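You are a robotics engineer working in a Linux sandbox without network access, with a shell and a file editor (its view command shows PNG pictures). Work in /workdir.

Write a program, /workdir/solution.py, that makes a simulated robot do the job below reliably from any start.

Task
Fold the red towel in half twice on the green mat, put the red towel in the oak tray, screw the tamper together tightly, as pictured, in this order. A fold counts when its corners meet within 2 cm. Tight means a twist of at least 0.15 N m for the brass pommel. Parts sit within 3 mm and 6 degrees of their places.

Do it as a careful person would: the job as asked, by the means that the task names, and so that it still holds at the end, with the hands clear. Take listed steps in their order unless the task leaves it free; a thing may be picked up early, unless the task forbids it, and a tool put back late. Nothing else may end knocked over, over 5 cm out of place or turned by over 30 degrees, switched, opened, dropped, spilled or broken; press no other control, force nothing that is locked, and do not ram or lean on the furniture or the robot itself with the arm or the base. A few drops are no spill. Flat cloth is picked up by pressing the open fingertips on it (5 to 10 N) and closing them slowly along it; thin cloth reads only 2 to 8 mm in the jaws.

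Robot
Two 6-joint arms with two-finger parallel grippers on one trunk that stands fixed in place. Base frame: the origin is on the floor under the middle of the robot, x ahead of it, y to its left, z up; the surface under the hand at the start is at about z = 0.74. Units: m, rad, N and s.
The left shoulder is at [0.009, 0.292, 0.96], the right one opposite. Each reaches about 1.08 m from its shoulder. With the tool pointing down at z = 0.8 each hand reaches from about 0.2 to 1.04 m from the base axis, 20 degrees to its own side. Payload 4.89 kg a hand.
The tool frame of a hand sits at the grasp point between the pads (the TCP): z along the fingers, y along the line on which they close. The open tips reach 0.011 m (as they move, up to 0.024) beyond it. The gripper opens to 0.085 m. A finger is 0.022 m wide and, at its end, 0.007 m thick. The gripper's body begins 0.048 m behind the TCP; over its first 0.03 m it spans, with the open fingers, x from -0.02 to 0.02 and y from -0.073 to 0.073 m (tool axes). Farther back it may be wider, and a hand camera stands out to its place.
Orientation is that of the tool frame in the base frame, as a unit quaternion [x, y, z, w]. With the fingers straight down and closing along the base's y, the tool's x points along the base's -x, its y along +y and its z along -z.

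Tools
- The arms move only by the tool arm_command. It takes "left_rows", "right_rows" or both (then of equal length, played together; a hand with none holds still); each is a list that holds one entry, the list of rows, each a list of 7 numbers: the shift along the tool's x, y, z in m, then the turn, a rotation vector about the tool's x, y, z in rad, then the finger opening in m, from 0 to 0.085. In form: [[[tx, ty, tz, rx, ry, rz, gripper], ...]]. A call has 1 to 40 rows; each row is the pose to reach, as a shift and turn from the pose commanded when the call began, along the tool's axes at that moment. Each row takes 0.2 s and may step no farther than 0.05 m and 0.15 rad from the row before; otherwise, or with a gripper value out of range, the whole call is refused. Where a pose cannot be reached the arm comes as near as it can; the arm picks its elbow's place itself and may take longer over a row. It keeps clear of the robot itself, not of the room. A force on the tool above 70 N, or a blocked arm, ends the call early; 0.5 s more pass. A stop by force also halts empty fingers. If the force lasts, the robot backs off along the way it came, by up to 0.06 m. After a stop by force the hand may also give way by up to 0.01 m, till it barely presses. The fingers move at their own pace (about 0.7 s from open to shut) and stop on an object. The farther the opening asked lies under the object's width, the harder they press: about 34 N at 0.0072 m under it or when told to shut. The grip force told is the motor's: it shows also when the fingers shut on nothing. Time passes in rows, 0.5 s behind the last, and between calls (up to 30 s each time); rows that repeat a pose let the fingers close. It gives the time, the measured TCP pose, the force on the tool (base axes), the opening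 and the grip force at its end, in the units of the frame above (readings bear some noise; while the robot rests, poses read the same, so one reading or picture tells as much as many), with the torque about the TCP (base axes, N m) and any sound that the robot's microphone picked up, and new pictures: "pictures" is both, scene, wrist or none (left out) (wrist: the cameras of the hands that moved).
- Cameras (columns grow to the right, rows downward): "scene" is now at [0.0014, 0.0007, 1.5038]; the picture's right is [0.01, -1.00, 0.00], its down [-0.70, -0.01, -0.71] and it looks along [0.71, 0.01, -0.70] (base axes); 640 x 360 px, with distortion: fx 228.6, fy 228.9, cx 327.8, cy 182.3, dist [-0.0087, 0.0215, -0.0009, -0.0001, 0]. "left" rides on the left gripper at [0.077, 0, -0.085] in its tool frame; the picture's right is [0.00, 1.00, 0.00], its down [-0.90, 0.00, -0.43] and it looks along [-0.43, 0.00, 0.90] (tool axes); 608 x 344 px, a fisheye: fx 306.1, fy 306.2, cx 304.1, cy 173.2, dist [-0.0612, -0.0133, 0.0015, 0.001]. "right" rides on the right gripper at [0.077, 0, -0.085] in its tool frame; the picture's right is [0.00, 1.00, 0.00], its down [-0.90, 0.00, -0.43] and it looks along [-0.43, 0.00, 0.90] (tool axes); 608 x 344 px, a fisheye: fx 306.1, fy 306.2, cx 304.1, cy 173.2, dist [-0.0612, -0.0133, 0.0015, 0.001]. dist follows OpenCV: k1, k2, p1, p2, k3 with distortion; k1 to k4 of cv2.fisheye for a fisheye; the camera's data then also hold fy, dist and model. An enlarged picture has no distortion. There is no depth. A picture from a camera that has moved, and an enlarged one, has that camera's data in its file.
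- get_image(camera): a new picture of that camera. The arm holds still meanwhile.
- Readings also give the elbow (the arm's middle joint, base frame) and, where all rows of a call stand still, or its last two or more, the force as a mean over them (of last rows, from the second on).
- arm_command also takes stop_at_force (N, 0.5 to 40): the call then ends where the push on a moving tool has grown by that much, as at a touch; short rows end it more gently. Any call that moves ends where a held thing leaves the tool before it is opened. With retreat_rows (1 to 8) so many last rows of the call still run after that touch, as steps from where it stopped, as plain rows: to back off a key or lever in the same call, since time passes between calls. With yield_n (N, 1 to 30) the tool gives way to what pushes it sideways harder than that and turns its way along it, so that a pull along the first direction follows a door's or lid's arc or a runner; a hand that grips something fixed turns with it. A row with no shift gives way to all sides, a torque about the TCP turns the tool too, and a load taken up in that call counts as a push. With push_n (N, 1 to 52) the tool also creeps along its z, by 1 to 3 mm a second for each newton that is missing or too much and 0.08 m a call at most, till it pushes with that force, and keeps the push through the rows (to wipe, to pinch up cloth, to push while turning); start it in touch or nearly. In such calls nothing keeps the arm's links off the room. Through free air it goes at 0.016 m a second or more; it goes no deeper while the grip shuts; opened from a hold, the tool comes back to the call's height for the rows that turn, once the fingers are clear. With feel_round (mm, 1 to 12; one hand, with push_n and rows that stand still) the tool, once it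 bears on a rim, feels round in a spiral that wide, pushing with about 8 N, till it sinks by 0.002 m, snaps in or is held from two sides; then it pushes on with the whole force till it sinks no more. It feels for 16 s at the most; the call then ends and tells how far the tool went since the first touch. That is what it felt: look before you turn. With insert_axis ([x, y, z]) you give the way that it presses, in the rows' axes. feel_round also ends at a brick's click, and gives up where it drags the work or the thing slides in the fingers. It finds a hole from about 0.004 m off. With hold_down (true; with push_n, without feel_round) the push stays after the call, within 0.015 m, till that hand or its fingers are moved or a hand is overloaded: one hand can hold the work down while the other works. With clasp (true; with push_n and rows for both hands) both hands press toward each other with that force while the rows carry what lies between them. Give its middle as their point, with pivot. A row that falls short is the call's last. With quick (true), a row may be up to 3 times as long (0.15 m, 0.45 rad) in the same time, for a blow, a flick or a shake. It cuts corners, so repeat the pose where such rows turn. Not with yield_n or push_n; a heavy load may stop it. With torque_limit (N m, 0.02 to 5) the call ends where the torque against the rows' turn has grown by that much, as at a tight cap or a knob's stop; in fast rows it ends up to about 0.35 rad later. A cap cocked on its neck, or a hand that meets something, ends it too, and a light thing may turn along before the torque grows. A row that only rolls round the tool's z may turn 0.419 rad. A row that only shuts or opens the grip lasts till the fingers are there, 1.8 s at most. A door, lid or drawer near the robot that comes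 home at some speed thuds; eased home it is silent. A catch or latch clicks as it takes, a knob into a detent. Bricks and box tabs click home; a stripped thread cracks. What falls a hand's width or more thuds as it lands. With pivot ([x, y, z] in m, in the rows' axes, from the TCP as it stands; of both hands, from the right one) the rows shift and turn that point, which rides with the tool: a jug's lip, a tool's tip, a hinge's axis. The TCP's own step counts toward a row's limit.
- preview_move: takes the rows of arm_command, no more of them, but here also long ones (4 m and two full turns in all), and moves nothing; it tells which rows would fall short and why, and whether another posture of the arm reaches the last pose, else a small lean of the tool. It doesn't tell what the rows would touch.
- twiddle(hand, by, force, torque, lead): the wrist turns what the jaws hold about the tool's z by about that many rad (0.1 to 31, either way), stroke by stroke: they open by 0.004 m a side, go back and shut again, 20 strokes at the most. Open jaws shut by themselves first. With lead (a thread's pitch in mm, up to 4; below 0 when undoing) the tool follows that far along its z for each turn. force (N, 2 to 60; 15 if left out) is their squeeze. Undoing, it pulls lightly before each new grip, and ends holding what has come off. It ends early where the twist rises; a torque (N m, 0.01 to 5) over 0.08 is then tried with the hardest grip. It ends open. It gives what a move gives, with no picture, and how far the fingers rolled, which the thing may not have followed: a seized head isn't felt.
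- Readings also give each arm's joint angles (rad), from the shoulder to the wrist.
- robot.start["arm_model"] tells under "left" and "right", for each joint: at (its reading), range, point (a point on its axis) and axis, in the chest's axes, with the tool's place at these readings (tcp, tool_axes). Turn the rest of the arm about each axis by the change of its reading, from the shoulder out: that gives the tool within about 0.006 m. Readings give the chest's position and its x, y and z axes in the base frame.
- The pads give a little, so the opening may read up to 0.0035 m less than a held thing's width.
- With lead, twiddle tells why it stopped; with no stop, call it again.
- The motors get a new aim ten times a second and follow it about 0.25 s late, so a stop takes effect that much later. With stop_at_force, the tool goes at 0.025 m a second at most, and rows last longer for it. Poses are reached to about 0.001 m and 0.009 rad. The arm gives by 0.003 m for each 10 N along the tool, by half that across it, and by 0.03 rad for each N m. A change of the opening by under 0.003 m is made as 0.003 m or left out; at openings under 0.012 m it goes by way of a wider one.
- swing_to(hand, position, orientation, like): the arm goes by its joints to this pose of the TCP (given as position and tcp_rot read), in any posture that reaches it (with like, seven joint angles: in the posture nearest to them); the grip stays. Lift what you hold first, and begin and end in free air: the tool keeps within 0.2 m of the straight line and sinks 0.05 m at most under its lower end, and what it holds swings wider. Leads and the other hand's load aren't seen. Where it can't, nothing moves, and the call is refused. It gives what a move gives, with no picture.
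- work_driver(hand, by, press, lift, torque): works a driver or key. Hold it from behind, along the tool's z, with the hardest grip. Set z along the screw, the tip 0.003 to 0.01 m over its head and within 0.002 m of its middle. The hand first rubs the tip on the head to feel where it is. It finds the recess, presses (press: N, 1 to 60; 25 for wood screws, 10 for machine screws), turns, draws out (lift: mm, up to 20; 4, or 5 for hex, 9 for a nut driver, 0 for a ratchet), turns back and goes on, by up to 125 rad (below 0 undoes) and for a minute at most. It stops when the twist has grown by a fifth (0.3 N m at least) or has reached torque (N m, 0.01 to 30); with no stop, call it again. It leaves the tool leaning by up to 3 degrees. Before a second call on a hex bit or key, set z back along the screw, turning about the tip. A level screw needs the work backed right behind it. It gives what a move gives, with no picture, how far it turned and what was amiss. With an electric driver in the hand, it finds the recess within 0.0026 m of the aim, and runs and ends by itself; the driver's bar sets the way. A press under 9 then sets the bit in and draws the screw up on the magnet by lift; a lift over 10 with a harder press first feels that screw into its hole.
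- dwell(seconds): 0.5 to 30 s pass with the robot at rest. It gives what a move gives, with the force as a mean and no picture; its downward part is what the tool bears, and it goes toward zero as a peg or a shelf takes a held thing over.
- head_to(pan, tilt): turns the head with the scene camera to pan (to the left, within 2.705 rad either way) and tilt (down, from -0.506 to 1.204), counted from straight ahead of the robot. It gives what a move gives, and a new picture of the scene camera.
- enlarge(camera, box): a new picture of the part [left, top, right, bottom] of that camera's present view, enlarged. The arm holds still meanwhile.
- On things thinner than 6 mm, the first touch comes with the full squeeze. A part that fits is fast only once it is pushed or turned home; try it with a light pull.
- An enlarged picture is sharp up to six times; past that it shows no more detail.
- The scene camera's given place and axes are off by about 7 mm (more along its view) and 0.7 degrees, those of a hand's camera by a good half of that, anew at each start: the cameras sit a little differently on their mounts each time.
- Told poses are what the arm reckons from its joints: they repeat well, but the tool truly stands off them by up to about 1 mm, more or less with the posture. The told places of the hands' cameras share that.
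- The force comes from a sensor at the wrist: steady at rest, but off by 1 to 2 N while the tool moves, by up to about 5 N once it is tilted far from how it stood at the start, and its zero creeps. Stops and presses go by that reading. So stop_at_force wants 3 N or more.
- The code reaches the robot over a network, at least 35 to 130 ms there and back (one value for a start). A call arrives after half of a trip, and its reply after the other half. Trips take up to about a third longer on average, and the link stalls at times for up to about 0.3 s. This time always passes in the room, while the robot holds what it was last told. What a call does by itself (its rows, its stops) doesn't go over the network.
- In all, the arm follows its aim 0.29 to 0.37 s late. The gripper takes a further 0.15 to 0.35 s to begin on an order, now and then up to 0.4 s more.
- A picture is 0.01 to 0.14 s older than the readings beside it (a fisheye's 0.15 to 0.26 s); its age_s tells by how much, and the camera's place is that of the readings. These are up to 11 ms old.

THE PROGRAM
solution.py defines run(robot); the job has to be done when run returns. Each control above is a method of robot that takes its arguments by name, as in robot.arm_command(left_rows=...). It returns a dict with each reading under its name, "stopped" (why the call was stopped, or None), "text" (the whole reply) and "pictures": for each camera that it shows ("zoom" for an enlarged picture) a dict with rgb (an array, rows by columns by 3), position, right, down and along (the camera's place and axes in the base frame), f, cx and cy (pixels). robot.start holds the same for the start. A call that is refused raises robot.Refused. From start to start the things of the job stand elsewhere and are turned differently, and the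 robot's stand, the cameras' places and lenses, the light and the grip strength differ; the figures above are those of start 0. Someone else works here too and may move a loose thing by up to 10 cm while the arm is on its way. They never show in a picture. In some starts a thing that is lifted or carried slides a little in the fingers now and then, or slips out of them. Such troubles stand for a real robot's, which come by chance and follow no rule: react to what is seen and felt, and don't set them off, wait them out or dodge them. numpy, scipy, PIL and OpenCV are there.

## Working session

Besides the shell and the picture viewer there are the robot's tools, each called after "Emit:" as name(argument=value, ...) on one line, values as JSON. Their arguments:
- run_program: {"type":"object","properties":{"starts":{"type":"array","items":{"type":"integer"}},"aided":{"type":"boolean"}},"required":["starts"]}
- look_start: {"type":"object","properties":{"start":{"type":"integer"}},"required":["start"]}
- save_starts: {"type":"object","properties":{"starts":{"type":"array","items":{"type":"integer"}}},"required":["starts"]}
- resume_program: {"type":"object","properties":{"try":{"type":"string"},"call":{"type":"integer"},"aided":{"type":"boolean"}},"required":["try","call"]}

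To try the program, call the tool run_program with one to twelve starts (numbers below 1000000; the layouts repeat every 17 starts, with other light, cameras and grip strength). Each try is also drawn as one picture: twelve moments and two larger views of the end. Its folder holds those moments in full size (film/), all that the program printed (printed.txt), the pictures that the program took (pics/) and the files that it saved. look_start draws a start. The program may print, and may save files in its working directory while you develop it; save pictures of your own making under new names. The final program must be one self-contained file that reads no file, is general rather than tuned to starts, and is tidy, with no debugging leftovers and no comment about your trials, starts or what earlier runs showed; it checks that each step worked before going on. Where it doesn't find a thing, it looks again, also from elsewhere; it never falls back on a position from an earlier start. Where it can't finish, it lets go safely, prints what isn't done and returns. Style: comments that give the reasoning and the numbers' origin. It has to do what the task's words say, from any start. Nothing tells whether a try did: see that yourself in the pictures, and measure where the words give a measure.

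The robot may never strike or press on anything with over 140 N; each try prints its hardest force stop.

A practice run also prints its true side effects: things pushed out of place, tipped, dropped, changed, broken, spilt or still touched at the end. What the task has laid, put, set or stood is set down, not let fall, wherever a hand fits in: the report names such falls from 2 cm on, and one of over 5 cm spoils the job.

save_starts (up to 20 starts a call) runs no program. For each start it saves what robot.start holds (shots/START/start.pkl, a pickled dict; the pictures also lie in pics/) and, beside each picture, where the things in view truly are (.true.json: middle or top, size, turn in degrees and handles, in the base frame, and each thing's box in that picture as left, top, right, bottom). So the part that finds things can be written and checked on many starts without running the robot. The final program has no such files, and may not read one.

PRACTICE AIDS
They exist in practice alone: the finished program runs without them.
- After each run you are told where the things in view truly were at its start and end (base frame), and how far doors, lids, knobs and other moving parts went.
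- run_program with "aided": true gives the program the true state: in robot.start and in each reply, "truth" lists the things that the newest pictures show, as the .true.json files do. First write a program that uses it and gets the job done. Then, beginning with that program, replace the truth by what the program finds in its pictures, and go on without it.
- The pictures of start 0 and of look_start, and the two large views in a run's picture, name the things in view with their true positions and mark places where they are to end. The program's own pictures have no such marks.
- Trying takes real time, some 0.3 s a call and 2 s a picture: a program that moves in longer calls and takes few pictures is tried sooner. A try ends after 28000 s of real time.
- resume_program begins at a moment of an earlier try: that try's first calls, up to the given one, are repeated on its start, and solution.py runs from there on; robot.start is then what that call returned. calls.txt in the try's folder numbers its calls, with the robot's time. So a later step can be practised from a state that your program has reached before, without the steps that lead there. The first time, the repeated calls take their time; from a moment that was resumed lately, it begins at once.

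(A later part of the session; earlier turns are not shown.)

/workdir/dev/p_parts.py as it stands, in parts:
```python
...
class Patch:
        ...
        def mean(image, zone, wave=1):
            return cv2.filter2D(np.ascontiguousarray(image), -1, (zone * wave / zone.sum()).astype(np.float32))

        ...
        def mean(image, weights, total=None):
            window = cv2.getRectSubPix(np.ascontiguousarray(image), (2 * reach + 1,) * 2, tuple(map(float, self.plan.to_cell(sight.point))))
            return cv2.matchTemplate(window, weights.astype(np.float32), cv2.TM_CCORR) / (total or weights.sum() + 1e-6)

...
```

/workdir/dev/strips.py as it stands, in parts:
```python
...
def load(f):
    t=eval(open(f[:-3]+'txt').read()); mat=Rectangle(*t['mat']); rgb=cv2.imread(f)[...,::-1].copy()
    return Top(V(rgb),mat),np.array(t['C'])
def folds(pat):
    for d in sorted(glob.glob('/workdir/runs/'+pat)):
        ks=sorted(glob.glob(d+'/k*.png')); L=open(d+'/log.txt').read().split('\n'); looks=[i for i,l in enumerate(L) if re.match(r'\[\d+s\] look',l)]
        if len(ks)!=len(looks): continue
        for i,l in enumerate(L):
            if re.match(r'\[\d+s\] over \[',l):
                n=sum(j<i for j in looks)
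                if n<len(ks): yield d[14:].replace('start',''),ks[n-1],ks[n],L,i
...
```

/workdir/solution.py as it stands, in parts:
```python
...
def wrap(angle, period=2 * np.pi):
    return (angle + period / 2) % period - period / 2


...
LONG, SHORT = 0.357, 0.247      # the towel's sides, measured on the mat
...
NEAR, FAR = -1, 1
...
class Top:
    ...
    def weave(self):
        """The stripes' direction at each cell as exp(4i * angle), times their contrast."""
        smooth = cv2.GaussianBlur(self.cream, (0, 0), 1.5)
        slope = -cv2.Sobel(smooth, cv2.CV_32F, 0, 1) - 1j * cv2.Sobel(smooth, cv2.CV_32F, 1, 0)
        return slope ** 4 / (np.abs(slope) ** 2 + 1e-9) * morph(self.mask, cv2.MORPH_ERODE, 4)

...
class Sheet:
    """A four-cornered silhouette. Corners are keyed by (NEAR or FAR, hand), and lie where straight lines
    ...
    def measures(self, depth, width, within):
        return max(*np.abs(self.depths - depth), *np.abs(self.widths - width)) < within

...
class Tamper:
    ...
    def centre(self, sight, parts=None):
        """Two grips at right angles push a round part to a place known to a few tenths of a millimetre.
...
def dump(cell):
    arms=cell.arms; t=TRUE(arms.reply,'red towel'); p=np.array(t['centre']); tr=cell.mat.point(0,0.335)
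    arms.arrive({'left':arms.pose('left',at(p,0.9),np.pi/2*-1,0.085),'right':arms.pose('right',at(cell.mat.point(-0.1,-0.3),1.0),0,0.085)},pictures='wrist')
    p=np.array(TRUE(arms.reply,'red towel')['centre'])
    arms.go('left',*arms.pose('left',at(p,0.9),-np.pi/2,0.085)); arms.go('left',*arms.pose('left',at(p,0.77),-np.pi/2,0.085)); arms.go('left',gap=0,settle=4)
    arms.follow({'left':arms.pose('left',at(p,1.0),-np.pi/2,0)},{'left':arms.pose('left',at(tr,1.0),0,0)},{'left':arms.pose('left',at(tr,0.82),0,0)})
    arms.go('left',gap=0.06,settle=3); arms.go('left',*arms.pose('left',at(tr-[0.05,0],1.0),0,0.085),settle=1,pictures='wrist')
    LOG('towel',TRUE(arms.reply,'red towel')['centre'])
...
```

View /workdir/m.png

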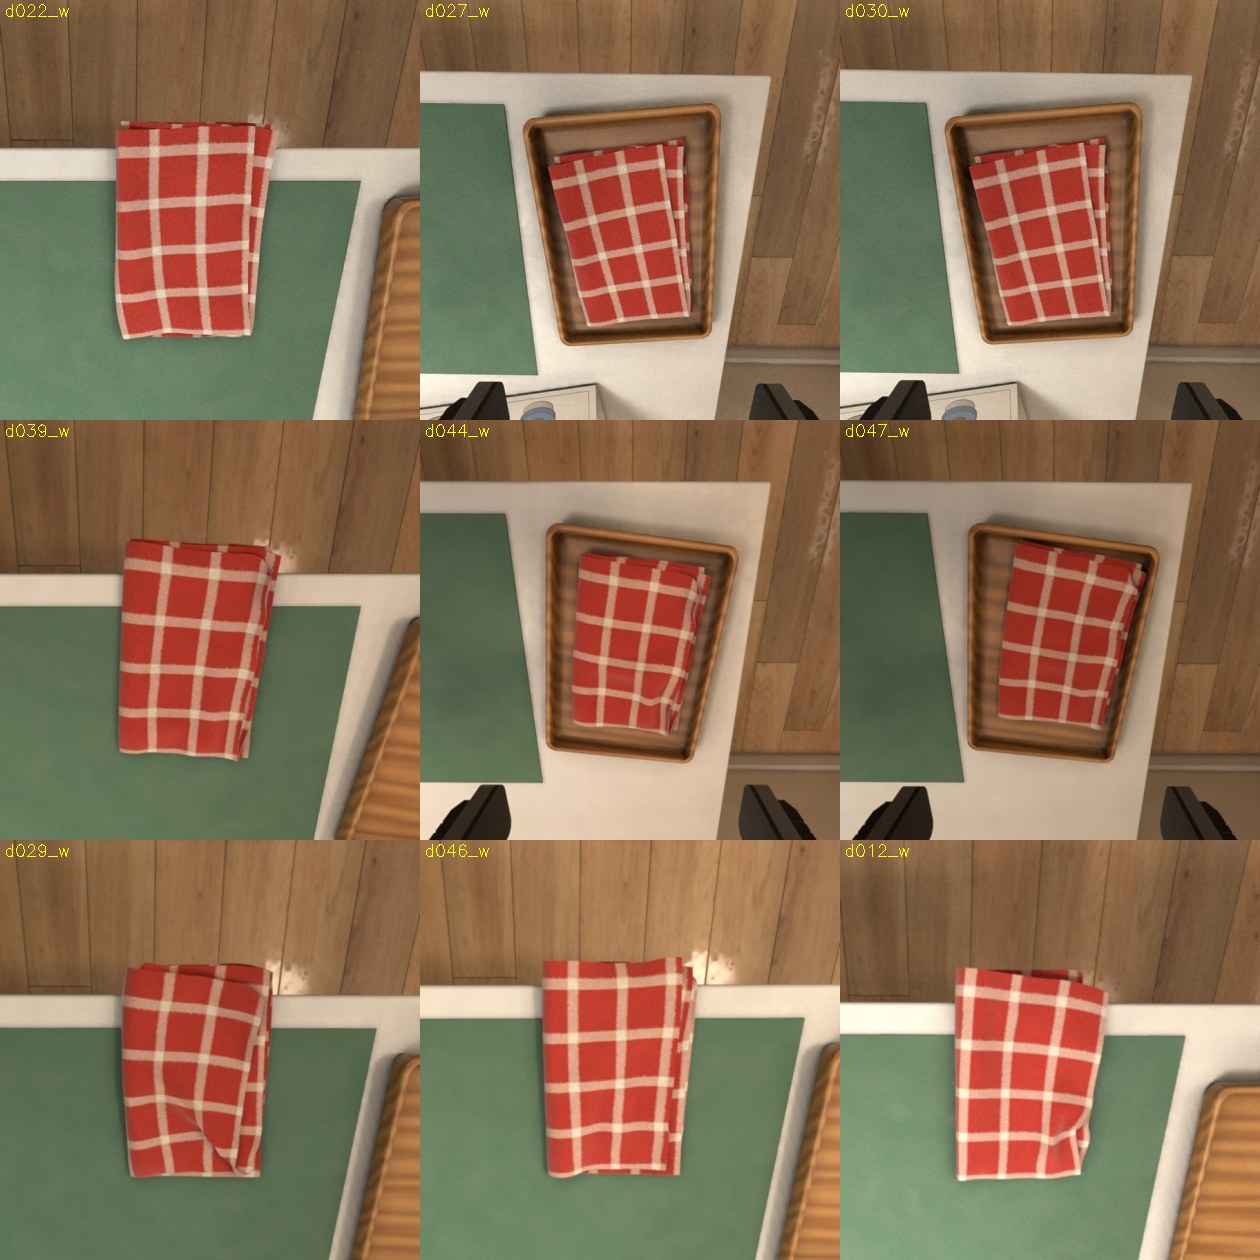

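```bash
cd /workdir; cat > dev/accept.py <<'E'
import re,sys,ast,numpy as np,itertools
def md(C,k=2): return int(max(np.linalg.norm((a-b)[:k]) for a,b in itertools.combinations(C,2)))
rows=[]
for d in sys.argv[1:]:
    try: L=open(d+'/log.txt').read().split('\n')
    except: continue
    st=None
    for l in L:
        m=re.match(r'\[\d+s\] ([a-zA-Z ]+) (\[\[.*?\]\])',l)
        if m: tag,C=m[1],np.array(ast.literal_eval(m[2]))
        if m2:=re.match(r'\s+sheet (\S+) box (\[.*?\]) (\S+) d (\[.*?\]) w (\[.*?\]) (\[.*?\]) (\d+) (\[.*?\]) (\d+) (\[.*?\]) (\d+) (\[.*?\]) (\d+)$',l):
            sh=dict(box=ast.literal_eval(m2[2]),d=ast.literal_eval(m2[4]),w=ast.literal_eval(m2[5]),p=[np.array(ast.literal_eval(m2[2*k+6])) for k in range(4)],b=[int(m2[2*k+7]) for k in range(4)],C=C)
            if st: st['s'].append(sh)
        if 'ridges' in l:
            ids=[int(np.linalg.norm(C[:,:2]-p,axis=1).argmin()) for p in sh['p']]
            st=dict(run=d[5:].replace('start',''),ids=ids,s=[sh],top=None,slant=None)
        if st and (m3:=re.match(r'\s+top layer (\[.*\])',l)) and st['top'] is None: st['top']=ast.literal_eval(m3[1])
        if st and (m3:=re.match(r'\s+slant (\S+)',l)): st['slant']=float(m3[1])
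        if st and (l.startswith('MISHAP') or (m and tag=='END')):
            st['end']='END' if l[0]=='[' else l[-12:]
            if len(st['s'])>=3: rows.append(st)
            st=None
rows.sort(key=lambda r:md(r['s'][2]['C']))
for r in rows:
    s0,s1,s2=r['s'][:3]; S=s2['C'][r['ids']]; o=(S[:,:2]-np.median(S[:,:2],0)).astype(int)
    S1=s1['C'][r['ids']]
    print(f"{r['run']:8s} {md(s2['C']):2d}>",'/'.join(f"{md(s['C']):2d}" for s in r['s'][3:]).ljust(6),'b0',s0['b'],'| st d',s1['d'],'w',s1['w'],'b',s1['b'][:2],'sh',(S1[0]-S1[1])[:2].tolist(),(S1[2]-S1[3])[:2].tolist(),'| pk d',s2['d'],'w',s2['w'],'b',s2['b'][0],'top',r['top'] and [int(v) for v in r['top']],r['end'][-6:])
E
python3 dev/accept.py runs/069_* runs/074_* runs/080_* runs/081_* runs/086_* | sed 's/, /,/g'
```

```text
081_187   2> 17/27  b0 [2,3,0,5] | st d [177,181] w [249,250] b [12,1] sh [1,-4] [1,-7] | pk d [177,176] w [122,126] b 2 top [-4,-3] END
069_148   5> 59/69  b0 [12,1,4,1] | st d [177,179] w [252,252] b [9,13] sh [0,6] [-5,-1] | pk d [186,177] w [122,127] b 7 top [0,5] END
074_171   5> 11/ 9  b0 [6,7,3,6] | st d [178,179] w [253,252] b [10,10] sh [-3,-7] [-9,-6] | pk d [183,179] w [126,126] b 10 top [6,1] END
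081_191   5>  7     b0 [3,4,0,3] | st d [180,179] w [249,250] b [9,4] sh [0,-6] [-5,-6] | pk d [178,176] w [127,125] b 4 top [-5,-4] e tray
080_184   7> 11/ 9  b0 [10,2,3,1] | st d [179,183] w [249,256] b [7,13] sh [-8,6] [-5,0] | pk d [182,179] w [121,125] b 7 top [1,7] END
069_158   8>  7/ 8  b0 [2,2,6,8] | st d [181,177] w [251,250] b [9,8] sh [-2,0] [-12,-1] | pk d [183,181] w [127,125] b 6 top [-3,2] END
074_167   8>  5/ 6  b0 [5,0,9,3] | st d [176,181] w [253,248] b [18,10] sh [4,-5] [-6,-14] | pk d [179,175] w [124,126] b 7 top [0,-8] END
081_192   8> 14/11  b0 [3,1,0,5] | st d [173,181] w [253,249] b [8,15] sh [2,-4] [-1,-14] | pk d [187,174] w [123,128] b 5 top [-2,-4] END
069_150   9> 65     b0 [4,3,2,19] | st d [177,178] w [247,253] b [4,8] sh [3,1] [-9,3] | pk d [179,178] w [119,130] b 3 top [-6,9] e tray
074_165   9> 11/10  b0 [6,3,0,3] | st d [179,180] w [250,250] b [8,12] sh [4,6] [-15,-4] | pk d [184,177] w [118,128] b 8 top [-2,7] END
080_177   9> 11/ 9  b0 [3,1,8,3] | st d [177,180] w [252,255] b [8,4] sh [-2,-1] [7,-8] | pk d [184,178] w [129,127] b 8 top [1,-3] END
081_195  10>  7/ 7  b0 [1,2,6,1] | st d [180,176] w [251,253] b [9,10] sh [-1,2] [-2,-5] | pk d [189,177] w [122,122] b 7 top [1,10] END
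069_153  11> 10/10  b0 [8,3,2,1] | st d [179,181] w [245,251] b [6,14] sh [-8,3] [-14,-2] | pk d [179,180] w [127,120] b 6 top [7,4] END
074_161  11> 11/12  b0 [6,2,0,5] | st d [176,179] w [252,254] b [10,17] sh [0,5] [-7,5] | pk d [181,174] w [118,131] b 7 top [5,1] END
080_175  11>  9/ 9  b0 [3,1,1,3] | st d [178,180] w [246,253] b [12,4] sh [2,0] [3,-11] | pk d [180,175] w [123,124] b 7 top [-6,-8] END
081_190  11> 10/10  b0 [0,1,0,1] | st d [180,179] w [255,249] b [9,8] sh [-1,-4] [-7,-5] | pk d [187,176] w [122,129] b 7 top [-1,2] END
080_179  12> 14/12  b0 [3,5,3,2] | st d [180,181] w [253,250] b [17,4] sh [1,-9] [-10,-11] | pk d [182,177] w [126,128] b 9 top [-5,-10] END
074_166  13> 10/ 9  b0 [4,2,3,1] | st d [176,184] w [254,253] b [17,5] sh [-4,-6] [-8,-14] | pk d [177,177] w [125,127] b 9 top [-2,-10] END
069_138  14>        b0 [1,1,1,0] | st d [173,183] w [251,253] b [12,4] sh [-6,-4] [-5,-9] | pk d [183,172] w [121,129] b 2 top [-1,-5] caught
086_202  14>  9/ 9  b0 [4,8,7,3] | st d [176,179] w [251,254] b [15,7] sh [1,-9] [-2,-12] | pk d [181,176] w [126,124] b 12 top [0,-10] END
086_203  14> 16/15  b0 [5,2,2,5] | st d [175,180] w [252,250] b [6,19] sh [-1,14] [-4,4] | pk d [177,175] w [118,125] b 2 top [-5,10] END
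069_138  15> 33/28  b0 [1,1,6,6] | st d [176,175] w [256,247] b [10,7] sh [3,-9] [-6,-11] | pk d [178,179] w [124,125] b 9 top [7,-6] e tray
074_169  15> 17/16  b0 [0,7,1,2] | st d [176,181] w [250,251] b [14,1] sh [-5,-7] [-4,-9] | pk d [179,174] w [127,126] b 7 top [-3,-16] END
080_176  15> 11/27  b0 [3,5,7,4] | st d [179,183] w [249,249] b [9,4] sh [-4,-3] [2,-3] | pk d [190,172] w [126,126] b 14 top [6,-11] END
081_186  15> 14/14  b0 [3,3,5,8] | st d [180,182] w [249,250] b [8,10] sh [-2,4] [-11,5] | pk d [179,177] w [116,127] b 8 top [-2,10] END
086_199  15> 11/12  b0 [4,2,9,2] | st d [178,180] w [250,252] b [10,9] sh [1,-2] [3,-11] | pk d [185,176] w [121,127] b 5 top [-4,-12] END
086_204  15> 11/11  b0 [7,1,6,10] | st d [178,183] w [245,254] b [7,8] sh [-7,5] [-10,9] | pk d [191,172] w [119,131] b 10 top [11,0] END
086_210  15> 11     b0 [4,8,4,3] | st d [183,181] w [256,246] b [17,10] sh [-2,-13] [-10,-15] | pk d [184,174] w [126,124] b 9 top [2,-12] e tray
080_173  16> 20/20  b0 [7,2,6,3] | st d [165,175] w [247,248] b [12,9] sh [1,13] [11,-2] | pk d [169,182] w [123,125] b 1 top [-8,6] END
080_180  16> 17/18  b0 [1,1,4,4] | st d [181,180] w [250,256] b [8,11] sh [-10,5] [0,0] | pk d [179,177] w [123,125] b 14 top [5,6] END
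086_201  16>        b0 [4,2,4,6] | st d [179,175] w [261,257] b [14,14] sh [15,-11] [-1,-22] | pk d [180,178] w [130,126] b 10 top [-4,20]  askew
069_159  17> 23/18  b0 [5,3,1,9] | st d [171,182] w [257,252] b [12,19] sh [4,-3] [-11,-4] | pk d [176,184] w [123,134] b 4 top [0,-5] END
074_163  17> 11/84  b0 [3,6,10,3] | st d [178,182] w [253,253] b [17,4] sh [-5,-9] [-7,-14] | pk d [187,174] w [119,129] b 3 top [-4,-4] e tray
080_178  17>        b0 [4,1,9,1] | st d [178,181] w [254,253] b [8,12] sh [1,-5] [5,-14] | pk d [180,178] w [126,125] b 8 top [-6,-16]  askew
086_198  17> 20/13  b0 [4,3,9,0] | st d [178,179] w [254,252] b [11,3] sh [-15,-3] [3,-12] | pk d [188,178] w [120,129] b 4 top [6,-3] END
069_154  18> 14/12  b0 [5,4,0,1] | st d [176,179] w [249,251] b [8,4] sh [1,-7] [-4,-14] | pk d [180,176] w [128,126] b 10 top [0,-17] END
086_201  18> 19/21  b0 [2,3,2,6] | st d [180,184] w [252,252] b [13,8] sh [-17,-19] [-5,-14] | pk d [181,177] w [128,126] b 8 top [1,-5] END
074_160  19> 23/21  b0 [5,3,3,3] | st d [180,181] w [254,252] b [10,10] sh [2,3] [-16,-1] | pk d [177,181] w [129,124] b 11 top [-4,3] END
080_183  19>        b0 [3,5,10,1] | st d [180,182] w [254,248] b [17,4] sh [-3,-10] [-4,-12] | pk d [177,178] w [128,125] b 8 top [-7,-19]  askew
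086_197  19>        b0 [2,0,7,5] | st d [179,184] w [252,256] b [15,4] sh [0,-3] [-7,-7] | pk d [182,178] w [128,126] b 12 top [-7,-17]  askew
069_151  20> 25/24  b0 [3,2,4,2] | st d [179,174] w [252,248] b [14,5] sh [6,-7] [-13,-6] | pk d [175,181] w [128,126] b 8 top [-6,6] END
074_164  21> 35/39  b0 [4,4,5,6] | st d [176,182] w [250,247] b [10,14] sh [-7,14] [-1,8] | pk d [180,173] w [125,126] b 14 top [8,6] END
086_197  21>        b0 [5,7,2,9] | st d [179,178] w [255,251] b [21,12] sh [-13,4] [-7,-9] | pk d [179,178] w [126,124] b 12 top [18,-3]  askew
086_200  23> 24/25  b0 [0,4,3,8] | st d [183,181] w [257,251] b [12,5] sh [-7,-10] [-18,-9] | pk d [181,183] w [126,130] b 5 top [-3,-12] END
080_182  24> 29     b0 [3,3,4,5] | st d [180,183] w [248,253] b [12,6] sh [-13,-21] [3,-4] | pk d [177,174] w [126,128] b 5 top [-5,-2] e tray
080_181  25>        b0 [2,7,2,2] | st d [179,178] w [255,250] b [14,9] sh [6,-9] [-10,-12] | pk d [186,179] w [128,129] b 13 top [-9,18]  askew
086_185  25> 32     b0 [6,3,2,2] | st d [180,179] w [246,249] b [5,6] sh [6,2] [-3,1] | pk d [176,182] w [128,125] b 16 top [4,6] e tray
074_172  26> 60/66  b0 [8,6,1,5] | st d [169,182] w [254,249] b [4,16] sh [1,15] [-11,11] | pk d [182,177] w [116,120] b 10 top [6,16] END
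081_193  33> 31/32  b0 [2,3,2,3] | st d [177,177] w [258,251] b [5,13] sh [-11,15] [-4,9] | pk d [189,173] w [133,122] b 22 top [4,-12] e tray
069_157  34>        b0 [3,5,3,17] | st d [190,180] w [258,247] b [16,8] sh [-6,-8] [-33,-3] | pk d [195,176] w [130,115] b 18 top None  askew
069_156  44>        b0 [0,4,6,5] | st d [178,183] w [252,253] b [11,9] sh [-10,0] [-9,-4] | pk d [171,174] w [131,151] b 10 top None  askew
086_205  44>        b0 [5,5,2,0] | st d [179,181] w [259,242] b [17,16] sh [-13,7] [20,8] | pk d [200,170] w [125,134] b 23 top None  askew
```

```bash
cd /workdir; cat > dev/means.py <<'E'
import sys,numpy as np,io,contextlib
with contextlib.redirect_stdout(io.StringIO()): exec(open('dev/accept.py').read())
np.set_printoptions(precision=1,suppress=True,linewidth=200)
def off(r,k):
    s=r['s'][k]; S=s['C'][r['ids']][:,:2].astype(float); ax=(s['p'][2]+s['p'][3]-s['p'][0]-s['p'][1]); ax=ax/np.linalg.norm(ax); ay=np.array([-ax[1],ax[0]])
    return (S-S.mean(0))@np.array([ax,ay]).T
for k in (2,3,4):
    R=[r for r in rows if len(r['s'])>k and md(r['s'][k]['C'])<30]
    O=np.array([off(r,k) for r in R]); print(k,len(R),'NL NR FL FR mean',O.mean(0).ravel(),'sd',O.std(0).ravel())
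for r in rows:
    if md(r['s'][2]['C'])<30: print(r['run'],md(r['s'][2]['C']),off(r,2).astype(int).tolist(),(off(r,4).astype(int).tolist(),md(r['s'][4]['C'])) if len(r['s'])>4 else '',r['top'] and [int(v) for v in r['top']],r['slant'])
E
python3 dev/means.py runs/080_* runs/081_* runs/086_* | sed 's/, /,/g'; python3 dev/means.py runs/069_* runs/074_* runs/080_* runs/081_* runs/086_* | head -3
```

```text
2 29 NL NR FL FR mean [-2.6  0.   1.4 -2.3 -0.1 -0.3  1.3  2.5] sd [3.3 3.3 5.4 6.7 4.3 2.8 3.7 5.5]
3 22 NL NR FL FR mean [-1.3  0.4  4.2 -2.8 -1.3  1.4 -1.6  1. ] sd [2.8 3.  4.7 6.1 3.1 3.1 4.1 4.4]
4 19 NL NR FL FR mean [-1.5  0.3  3.  -1.3 -0.8  1.8 -0.7 -0.9] sd [2.7 3.2 4.7 5.5 3.3 3.9 4.5 6.3]
081_187 2 [[0,0],[0,-1],[0,0],[0,0]] ([[2,8],[0,2],[0,8],[-2,-19]],27) [-4,-3] -0.002
081_191 5 [[0,1],[3,0],[-1,-1],[-2,0]]  [-5,-4] 0.008
080_184 7 [[-1,0],[3,2],[-2,0],[0,-2]] ([[0,1],[5,1],[-3,0],[-1,-2]],9) [1,7] None
081_192 8 [[-2,-3],[-1,-3],[2,2],[2,4]] ([[-2,0],[-3,-3],[0,2],[6,1]],11) [-2,-4] 0.013
080_177 9 [[0,2],[2,3],[1,-5],[-3,0]] ([[3,2],[4,1],[-3,-3],[-4,0]],9) [1,-3] None
081_195 10 [[-5,-3],[0,2],[3,0],[2,1]] ([[-3,-3],[1,2],[0,0],[1,1]],7) [1,10] -0.003
080_175 11 [[0,-4],[-1,-4],[0,2],[1,6]] ([[0,-2],[0,-5],[0,4],[0,4]],9) [-6,-8] None
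081_190 11 [[-6,0],[4,-1],[-1,-2],[3,3]] ([[-3,0],[5,0],[-3,-1],[1,2]],10) [-1,2] -0.005
080_179 12 [[-2,-1],[-1,-5],[-1,2],[4,5]] ([[-1,-1],[0,-6],[0,2],[2,5]],12) [-5,-10] None
086_202 14 [[-4,-4],[0,-2],[3,-1],[2,7]] ([[-3,-1],[-2,-3],[4,2],[1,2]],9) [0,-10] 0.011
086_203 14 [[-4,-3],[5,6],[-2,2],[1,-4]] ([[0,-3],[7,5],[-1,2],[-4,-4]],15) [-5,10] 0.0
080_176 15 [[-6,-4],[-1,-4],[6,3],[1,6]] ([[-4,2],[0,0],[3,12],[1,-14]],27) [6,-11] None
081_186 15 [[-1,0],[3,7],[-5,0],[3,-7]] ([[-4,-2],[7,6],[-3,-3],[0,0]],14) [-2,10] -0.005
086_199 15 [[-4,1],[-5,-6],[6,-2],[3,7]] ([[0,2],[-3,-6],[0,0],[1,4]],12) [-4,-12] 0.007
086_204 15 [[-4,2],[3,5],[-3,1],[5,-9]] ([[-4,0],[6,2],[-3,0],[0,-3]],11) [11,0] -0.002
086_210 15 [[-4,0],[2,-8],[-1,1],[3,6]]  [2,-12] 0.016
080_173 16 [[-6,-6],[-2,6],[6,3],[2,-3]] ([[0,-3],[5,0],[6,3],[-12,0]],20) [-8,6] None
080_180 16 [[-1,0],[7,7],[-2,-4],[-3,-4]] ([[-1,0],[9,7],[-2,-4],[-5,-3]],18) [5,6] None
086_201 16 [[7,4],[-3,-7],[-3,-4],[-1,7]]  [-4,20] 0.016
080_178 17 [[-3,-1],[-4,-7],[8,0],[0,9]]  [-6,-16] None
086_198 17 [[-8,0],[5,-8],[4,0],[-2,7]] ([[-7,-1],[6,-5],[0,3],[0,3]],13) [6,-3] 0.001
086_201 18 [[0,2],[10,-2],[-7,-3],[-2,2]] ([[0,5],[11,-7],[-7,1],[-4,0]],21) [1,-5] 0.014
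080_183 19 [[-1,3],[-2,-9],[2,-2],[0,8]]  [-7,-19] None
086_197 19 [[0,2],[-8,-8],[4,1],[5,4]]  [-7,-17] 0.004
086_197 21 [[-7,-2],[13,-3],[-4,0],[-2,4]]  [18,-3] 0.004
086_200 23 [[0,6],[-4,-12],[-5,0],[10,6]] ([[1,4],[-3,-15],[-4,3],[7,7]],25) [-3,-12] 0.006
080_182 24 [[-2,6],[11,-12],[-2,1],[-5,4]]  [-5,-2] None
080_181 25 [[-2,-1],[-7,-11],[0,4],[9,7]]  [-9,18] None
086_185 25 [[3,4],[7,13],[-8,-7],[-2,-10]]  [4,6] -0.001
2 48 NL NR FL FR mean [-2.6 -0.4  1.4 -1.4 -0.8 -0.1  1.9  1.9] sd [3.5 4.  4.7 6.1 4.2 3.5 3.4 5.4]
3 35 NL NR FL FR mean [-0.9  0.9  3.5 -2.  -1.9  0.2 -0.7  0.9] sd [2.8 3.6 4.6 5.8 3.1 3.8 4.3 4.8]
4 32 NL NR FL FR mean [-1.2  1.1  2.8 -1.1 -1.8  0.3  0.2 -0.3] sd [3.4 3.8 4.  5.2 3.1 4.6 4.8 6.1]
```

```bash
cd /workdir; cat dev/reg3.py; cat dev/strips.py; grep -n "end -=" runs/0{66,67,69,74,80,81,86}_*/solution.py | awk -F: '{print substr($1,6,3), $3}' | sort | uniq -c;  grep -nE "bite = |short = |'bite'" runs/0{66,67,69,74,80,81,86}_*/solution.py | awk -F: '{print substr($1,6,3), substr($3 $4,1,100)}' | sort | uniq -c
```

```text
exec(open('dev/reg2.py').read().split("for f in pre")[0])
A={k:v[g>=67] for k,v in A.items()}
A['y']=np.nanmean([A['py'],A['ey']],0); A['x']=np.where(np.isfinite(A['ex']),(A['px']+3.5+A['ex'])/2,A['px']+3.5)
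def loo(fs,t):
    X=np.column_stack([A[f] for f in fs]+[np.ones(len(A[t]))]); y=A[t]; H=X@np.linalg.pinv(X)
    return np.sqrt(np.mean(((y-H@y)/(1-np.diag(H)+1e-9))**2)).round(2),np.linalg.lstsq(X,y,rcond=None)[0].round(2)
for t in 'yx':
    print(t,len(A[t]),*loo([],t),'type',*loo(['weak'],t),*loo(['weak','dd'],t))
    for n in (1,2,3):
        for b in sorted(itertools.combinations(pre,n),key=lambda fs:loo(fs,t)[0])[:3]: print('   ',b,*loo(b,t))
print(*loo(['dd','db'],'y'),*loo(['dd','db','ty'],'y'),*loo(['db','ty'],'y'))
print(np.corrcoef(A['x'],A['y'])[0,1])
for t in 'yx':
  for fs in (['sl'],['sl','dd'],['ab','dd'],['slm','dd'],['sl','dd','db']): print(t,fs,*loo(fs,t))
print(A['sl'].mean(),A['sl'].std(),np.corrcoef(A['sl'],A['ab'])[0,1])
import sys,glob,re,ast,numpy as np,cv2,os
sys.path.insert(0,'/workdir'); os.chdir('/tmp')
src=''.join(open(f'/workdir/dev/{f}').read() for f in ('a_head.py','dbg.py','b_motion.py','c_cam.py','d_cell.py','e_look.py'))
exec(src); LOG=lambda *a:None
class V:
    def __init__(s,rgb): s.rgb=rgb
    def sample(s,p): return s.rgb
def load(f):
    t=eval(open(f[:-3]+'txt').read()); mat=Rectangle(*t['mat']); rgb=cv2.imread(f)[...,::-1].copy()
    return Top(V(rgb),mat),np.array(t['C'])
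def folds(pat):
    for d in sorted(glob.glob('/workdir/runs/'+pat)):
        ks=sorted(glob.glob(d+'/k*.png')); L=open(d+'/log.txt').read().split('\n'); looks=[i for i,l in enumerate(L) if re.match(r'\[\d+s\] look',l)]
        if len(ks)!=len(looks): continue
        for i,l in enumerate(L):
            if re.match(r'\[\d+s\] over \[',l):
                n=sum(j<i for j in looks)
                if n<len(ks): yield d[14:].replace('start',''),ks[n-1],ks[n],L,i
if __name__=='__main__':
  R=[]
  for name,k1,k2,L,i in folds('06[3-9]_*'):
    top,C=load(k1); s=Sheet(top); row=[]
    for h,ids in (('left',np.argsort(-C[:,1])[:2]),('right',np.argsort(-C[:,1])[2:])):
        true=C[ids,:2].mean(0); c=s.corners[NEAR,h]; o=top.outline
        near=o[np.linalg.norm(o-c,axis=1).argmin()]
        loc=(o-c)@s.box.axes.T*[1,-SIDE[h]]   # inward positive
        side=loc[(loc[:,0]>0.012)&(loc[:,0]<0.03)&(loc[:,1]<0.04),1].mean(); hem=loc[(loc[:,1]>0.012)&(loc[:,1]<0.03)&(loc[:,0]<0.04),0].mean()
        row+=[*(true-c),*(near-c),hem,-SIDE[h]*side]
    R.append(np.array(row)*1000); print(name.ljust(8),np.round(R[-1]).astype(int))
  R=np.array(R); np.save('/tmp/R.npy',R); print(R.mean(0).round(1)); print(R.std(0).round(1))
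  for a,bs in ((0,(2,4)),(1,(3,5)),(6,(8,10)),(7,(9,11))):
    for b in bs:
        p=np.polyfit(R[:,b],R[:,a],1); print(a,b,p.round(2),(R[:,a]-np.polyval(p,R[:,b])).std().round(1))
     12 074     end -= 0.001
     12 080     end -= 0.004 + 0.85 * (strip.depths[0] - strip.depths[1])       # a wedge-shaped strip swings round as it rolls over
     12 081     end -= 0.003 + 0.9 * (strip.depths[0] - strip.depths[1]) - 0.3 * slant
     12 086     end -= 0.003 + 0.9 * (strip.depths[0] - strip.depths[1]) - 0.3 * slant
     12 066             short = arms.measured("right")[0][2] - onto[2] - seat
     12 066         short = lower(arms, (onto + miss + (seat - 0.006) * UP, None, None), 1) - 0.006
     12 066     CAP=480; VAR['bite']=(0.038,0.038,0.028)[claim()%3]; LOG('VAR',VAR)
     12 066     arms, mat, axes, bite = cell.arms, cell.mat, strip.box.axes, VAR['bite']
     12 066 CAP=1e9; VAR={'bite'0.036}
     12 067             short = arms.measured("right")[0][2] - onto[2] - seat
     12 067         short = lower(arms, (onto + miss + (seat - 0.006) * UP, None, None), 1) - 0.006
     12 067     arms, mat, axes, bite = cell.arms, cell.mat, strip.box.axes, VAR['bite']
     12 067 CAP=1e9; VAR={'bite'0.036}
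     12 069             short = arms.measured("right")[0][2] - onto[2] - seat
     12 069         short = lower(arms, (onto + miss + (seat - 0.006) * UP, None, None), 1) - 0.006
     12 069     arms, mat, axes, bite = cell.arms, cell.mat, strip.box.axes, VAR['bite']
     12 069 CAP=1e9; VAR={'bite'0.036}
     12 074             short = arms.measured("right")[0][2] - onto[2] - seat
     12 074         short = lower(arms, (onto + miss + (seat - 0.006) * UP, None, None), 1) - 0.006
     12 074     arms, mat, axes, bite = cell.arms, cell.mat, strip.box.axes, VAR['bite']
     12 074 CAP=1e9; VAR={'bite'0.036}
     12 080             short = arms.measured("right")[0][2] - onto[2] - seat
     12 080         short = lower(arms, (onto + miss + (seat - 0.006) * UP, None, None), 1) - 0.006
     12 080     arms, mat, axes, bite = cell.arms, cell.mat, strip.box.axes, VAR['bite']
     12 080 CAP=1e9; VAR={'bite'0.036,'aside'
     12 081             short = arms.measured("right")[0][2] - onto[2] - seat
     12 081         short = lower(arms, (onto + miss + (seat - 0.006) * UP, None, None), 1) - 0.006
     12 081     arms, mat, axes, bite = cell.arms, cell.mat, strip.box.axes, VAR['bite']
     12 081     short = 0.005 - 0.25 * slant
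     12 081 CAP=1e9; VAR={'bite'0.036,'aside'
     12 086             short = arms.measured("right")[0][2] - onto[2] - seat
     12 086         short = lower(arms, (onto + miss + (seat - 0.006) * UP, None, None), 1) - 0.006
     12 086     arms, mat, axes, bite = cell.arms, cell.mat, strip.box.axes, VAR['bite']
     12 086     short = 0.005 - 0.25 * slant
     12 086 CAP=750; VAR={'bite'0.036,'inset'
```

```bash
cd /workdir; cat > dev/reg4.py <<'E'
exec(open('/workdir/dev/strips.py').read().split("if __name__")[0])
def md(C): return max(np.linalg.norm((a-b)[:2]) for a,b in itertools.combinations(C,2))
D=[]
for pat in ('067_*','069_*','074_*','080_*','081_*','086_*'):
  for name,k1,k2,L,i in folds(pat):
    top,C1=load(k1); s=Sheet(top); t2,C2=load(k2); run=int(name[:3])
    if not s.measures(LONG/2,SHORT,0.015): continue
    ax=s.box.axes; order=np.argsort(-C1[:,1]); Lft,Rgt=order[:2],order[2:]
    P=(C2[:,:2]@ax.T)*1000; E=P[Rgt].mean(0)-P[Lft].mean(0)
    if md(C2)>0.03: continue
    sl=np.angle(top.weave.sum()*np.exp(-4j*s.box.yaw))/4; c=np.clip(sl,-0.006,0.016); dd=s.depths[0]-s.depths[1]
    off={67:.001,69:.001,74:.001,80:.004+.85*dd}.get(run,.003+.9*dd-.3*c); sh=.005-.25*c if run>80 else .005
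    # the same, later: in the tray
    D.append(dict(name=name,ex=E[0]+1000*sh,ey=E[1]+1000*off,Ex=E[0],Ey=E[1],sl=c*1000,sg=np.tanh((sl-.001)/.003),dd=dd*1000,db=(s.blunt[NEAR,'left']-s.blunt[NEAR,'right'])*1000,sb=(s.blunt[NEAR,'left']+s.blunt[NEAR,'right'])*1000,
      dw=(s.widths[0]-s.widths[1])*1000,w=s.widths[0]*1000-250,d=s.depths.mean()*1000-178,sk=((s.corners[NEAR,'left']+s.corners[NEAR,'right']-s.corners[FAR,'left']-s.corners[FAR,'right'])@ax[1])*500,
      ty=wrap(s.box.yaw-top.mat.yaw)*100,md=md(C2)*1000,mx=(top.mat.centre[0]-.78)*100,P=P,L=Lft,R=Rgt))
import pickle; pickle.dump(D,open('/tmp/D.pkl','wb'))
E
python3 dev/reg4.py; cat > dev/reg5.py <<'E'
import pickle,numpy as np,itertools
D=pickle.load(open('/tmp/D.pkl','rb')); A={k:np.array([d[k] for d in D]) for k in D[0] if k not in 'PLR'}
pre=['sl','sg','dd','db','sb','dw','w','d','sk','ty','mx']
def loo(fs,t):
    X=np.column_stack([A[f] for f in fs]+[np.ones(len(A[t]))]); y=A[t]; H=X@np.linalg.pinv(X)
    return np.sqrt(np.mean(((y-H@y)/(1-np.diag(H)+1e-9))**2)).round(2),np.linalg.lstsq(X,y,rcond=None)[0].round(2)
for t in ('ey','ex'):
    print(t,len(D),*loo([],t))
    for n in (1,2,3,4):
        for b in sorted(itertools.combinations(pre,n),key=lambda fs:loo(fs,t)[0])[:3]: print('   ',b,*loo(b,t))
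cur=A['ey']-(3+.9*A['dd']-.3*A['sl']); print('current y',cur.mean(),cur.std()); cur=A['ex']-(5-.25*A['sl']); print('current x',cur.mean(),cur.std())
E
python3 dev/reg5.py; grep -n "short\|- ADVANCE" runs/0{67,69,74,80}_*/solution.py | grep jaws_at_edge | cut -c1-200 | awk 'NR%12==1'
```

```text
ey 55 7.49 [0.18]
    ('dd',) 7.03 [0.76 2.05]
    ('sg',) 7.08 [-3.3   1.07]
    ('sl',) 7.15 [-0.37  1.76]
    ('sl', 'dd') 6.3 [-0.49  0.98  4.66]
    ('sg', 'dd') 6.32 [-4.01  0.92  3.51]
    ('sg', 'mx') 6.81 [-3.05 -0.56  0.72]
    ('sl', 'dd', 'mx') 6.22 [-0.46  0.86 -0.37  4.06]
    ('sg', 'dd', 'mx') 6.25 [-3.75  0.8  -0.37  2.98]
    ('sl', 'dd', 'db') 6.35 [-0.44  0.98 -0.11  4.77]
    ('sl', 'dd', 'db', 'mx') 6.28 [-0.41  0.87 -0.11 -0.36  4.17]
    ('sl', 'dd', 'sb', 'mx') 6.3 [-0.44  0.84 -0.08 -0.36  5.55]
    ('sl', 'dd', 'sk', 'mx') 6.3 [-0.46  0.85  0.12 -0.35  3.8 ]
ex 55 5.82 [3.77]
    ('sg',) 5.54 [-2.41  4.41]
    ('sl',) 5.68 [-0.22  4.7 ]
    ('db',) 5.78 [-0.17  4.21]
    ('sg', 'dd') 5.53 [-2.67  0.35  5.33]
    ('sg', 'd') 5.58 [-2.56  0.52  3.61]
    ('sg', 'mx') 5.58 [-2.3  -0.23  4.27]
    ('sg', 'dd', 'db') 5.6 [-2.48  0.35 -0.05  5.42]
    ('sg', 'dd', 'mx') 5.61 [-2.56  0.3  -0.16  5.11]
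    ('sg', 'dd', 'dw') 5.62 [-2.75  0.34  0.04  5.33]
    ('sg', 'dd', 'db', 'd') 5.67 [-2.48  0.29 -0.07  0.41  4.65]
    ('sg', 'dd', 'db', 'dw') 5.68 [-2.55  0.35 -0.05  0.03  5.42]
    ('sg', 'dd', 'db', 'w') 5.68 [-2.36  0.35 -0.05 -0.06  5.55]
current y 0.6751273442172786 6.091288874035563
current x -0.16622155491039595 5.506560227326632
runs/067_start132/solution.py:1144:        return {"right": jaws_at_edge(cell, start + k * (end - start), back - ADVANCE - 0.002 * k, height, pitch, (0.98 * turned - 0.5) * np.pi, gap),
runs/069_start138/solution.py:1159:        return {"right": jaws_at_edge(cell, start + k * (end - start), back - ADVANCE + 0.003 * k, height, pitch, (0.98 * turned - 0.5) * np.pi, gap),
runs/074_start160/solution.py:1163:        return {"right": jaws_at_edge(cell, start + k * (end - start), back - ADVANCE + 0.002 * k, height, pitch, (0.98 * turned - 0.5) * np.pi, gap),
runs/080_start173/solution.py:1163:        return {"right": jaws_at_edge(cell, start + k * (end - start), back - ADVANCE + 0.005 * k, height, pitch, (0.98 * turned - 0.5) * np.pi, gap),
```

```bash
cd /workdir; cat > dev/stage2.py <<'E'
import re,sys,ast,numpy as np,itertools
np.set_printoptions(precision=1,suppress=True,linewidth=200)
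def md(C): return max(np.linalg.norm((a-b)[:2]) for a,b in itertools.combinations(C,2))
R=[]
for d in sys.argv[1:]:
    L=open(d+'/log.txt').read().split('\n'); S=[(m[1],np.array(ast.literal_eval(m[2]),float)) for l in L if (m:=re.match(r'\[\d+s\] ([a-zA-Z ]+) (\[\[.*?\]\])',l))]
    for i,(t,C) in enumerate(S):
        if t=='over' and i+4<len(S) and S[i+4][0]=='look':
            j=max(k for k in range(i) if S[k][0]=='clamped'); C0=S[j-1][1]; o=np.argsort(-C0[:,1]); l,r=o[:2],o[2:]
            if md(S[i+4][1])>30: continue
            seq=[C0,S[j][1],S[i-1][1]]+[S[i+k][1] for k in range(4)]
            R.append((d[5:].replace('start',''),np.array([c[l].mean(0) for c in seq]),np.array([c[r].mean(0) for c in seq]),md(S[i+4][1])))
B=np.array([r[1] for r in R]); T=np.array([r[2] for r in R]); names='look clamped pinched over open free ironed'.split()
for k,n in enumerate(names):
    print(n.ljust(8),'bottom move',(B[:,k]-B[:,max(k-1,0)]).mean(0),(B[:,k]-B[:,max(k-1,0)]).std(0),'top move',(T[:,k]-T[:,max(k-1,0)]).mean(0),(T[:,k]-T[:,max(k-1,0)]).std(0),'E',(T[:,k]-B[:,k]).mean(0),(T[:,k]-B[:,k]).std(0))
E=T-B
for a in (0,1): print(np.corrcoef(E[:,3:,a].T)[-1])
for r,e in zip(R,E): print(r[0].ljust(8),int(r[3]),e[3:,:2].astype(int).tolist())
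E
python3 dev/stage2.py runs/080_* runs/081_* runs/086_*
```

```text
look     bottom move [0. 0. 0.] [0. 0. 0.] top move [0. 0. 0.] [0. 0. 0.] E [   3.1 -240.     0.5] [4.3 4.2 7.5]
clamped  bottom move [-0.3 -0.7  0.4] [0.5 0.7 0.6] top move [ 1.3  3.1 16.5] [3.7 1.9 7.7] E [   4.7 -236.2   16.6] [4.7 3.8 5. ]
pinched  bottom move [ 4.4 -1.6  2.5] [1.4 0.8 2. ] top move [1.3 0.2 1.2] [1.1 0.7 1.4] E [   1.6 -234.4   15.2] [4.6 3.4 4.2]
over     bottom move [-1.6  0.4 -1.8] [2.7 4.4 3.1] top move [ -3.  232.1   6.2] [3.1 6.3 4.9] E [ 0.3 -2.8 23.2] [5.2 4.9 6.2]
open     bottom move [-0.1  0.1 -0.4] [0.7 0.4 1.4] top move [3.9 1.4 0.1] [3.1 3.3 3.4] E [ 4.4 -1.4 23.7] [6.  7.1 7. ]
free     bottom move [-0.4  0.8 -2.4] [0.9 1.1 1.9] top move [ -4.9   0.8 -12.8] [2.8 2.3 5. ] E [-0.1 -1.4 13.4] [6.6 6.6 6.3]
ironed   bottom move [ 0.   0.  -0.1] [0.2 0.2 0.5] top move [-1.2 -0.9 -0.7] [1.8 0.9 1.1] E [-1.3 -2.3 12.7] [6.  6.7 6.2]
[0.8 0.8 1.  1. ]
[0.8 0.9 1.  1. ]
080_173  16 [[-2, -1], [-3, 0], [-7, 1], [-8, 0]]
080_175  11 [[0, -3], [0, -4], [-3, -8], [-3, -9]]
080_176  15 [[-9, -9], [-7, -11], [-8, -9], [-8, -9]]
080_177  9 [[2, 3], [5, 5], [2, 6], [2, 6]]
080_178  17 [[-4, -8], [-3, -6], [-8, -8], [-9, -9]]
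080_179  12 [[-2, -8], [0, -7], [-3, -7], [-3, -7]]
080_180  16 [[2, 0], [11, 9], [8, 9], [6, 8]]
080_181  25 [[2, -15], [4, -20], [-10, -11], [-10, -12]]
080_182  24 [[11, -5], [12, -4], [9, -3], [9, -5]]
080_183  19 [[-1, -5], [0, -7], [-3, -6], [-3, -7]]
080_184  7 [[5, 1], [9, 5], [4, 4], [2, 3]]
081_186  15 [[0, 0], [10, 6], [5, 8], [1, 8]]
081_187  2 [[-4, -1], [1, 1], [0, 0], [0, 0]]
081_190  11 [[0, -5], [3, -1], [0, -1], [-2, -1]]
081_191  5 [[4, -3], [8, 1], [4, 1], [4, 0]]
081_192  8 [[-6, -3], [1, -2], [-4, -5], [-4, -6]]
081_195  10 [[1, -1], [1, -1], [-4, -1], [-6, -1]]
086_185  25 [[11, 8], [18, 17], [15, 16], [11, 17]]
086_197  21 [[5, -4], [7, -5], [7, -5], [6, -5]]
086_197  19 [[-4, -1], [0, -4], [-8, -6], [-9, -7]]
086_198  17 [[3, -8], [7, -8], [-2, -9], [-2, -8]]
086_199  15 [[-6, -1], [-5, 0], [-9, -1], [-10, -4]]
086_200  23 [[-2, -3], [4, -2], [-1, -2], [-5, -6]]
086_201  16 [[4, 1], [6, 0], [4, -2], [4, -3]]
086_201  18 [[6, 2], [10, 3], [10, 1], [10, 0]]
086_202  14 [[-8, -9], [0, -7], [-6, -6], [-6, -6]]
086_203  14 [[6, 5], [16, 4], [6, 4], [0, 2]]
086_204  15 [[-5, 0], [6, 7], [2, 8], [-2, 7]]
086_210  15 [[0, -7], [3, -8], [-2, -9], [-2, -8]]
```

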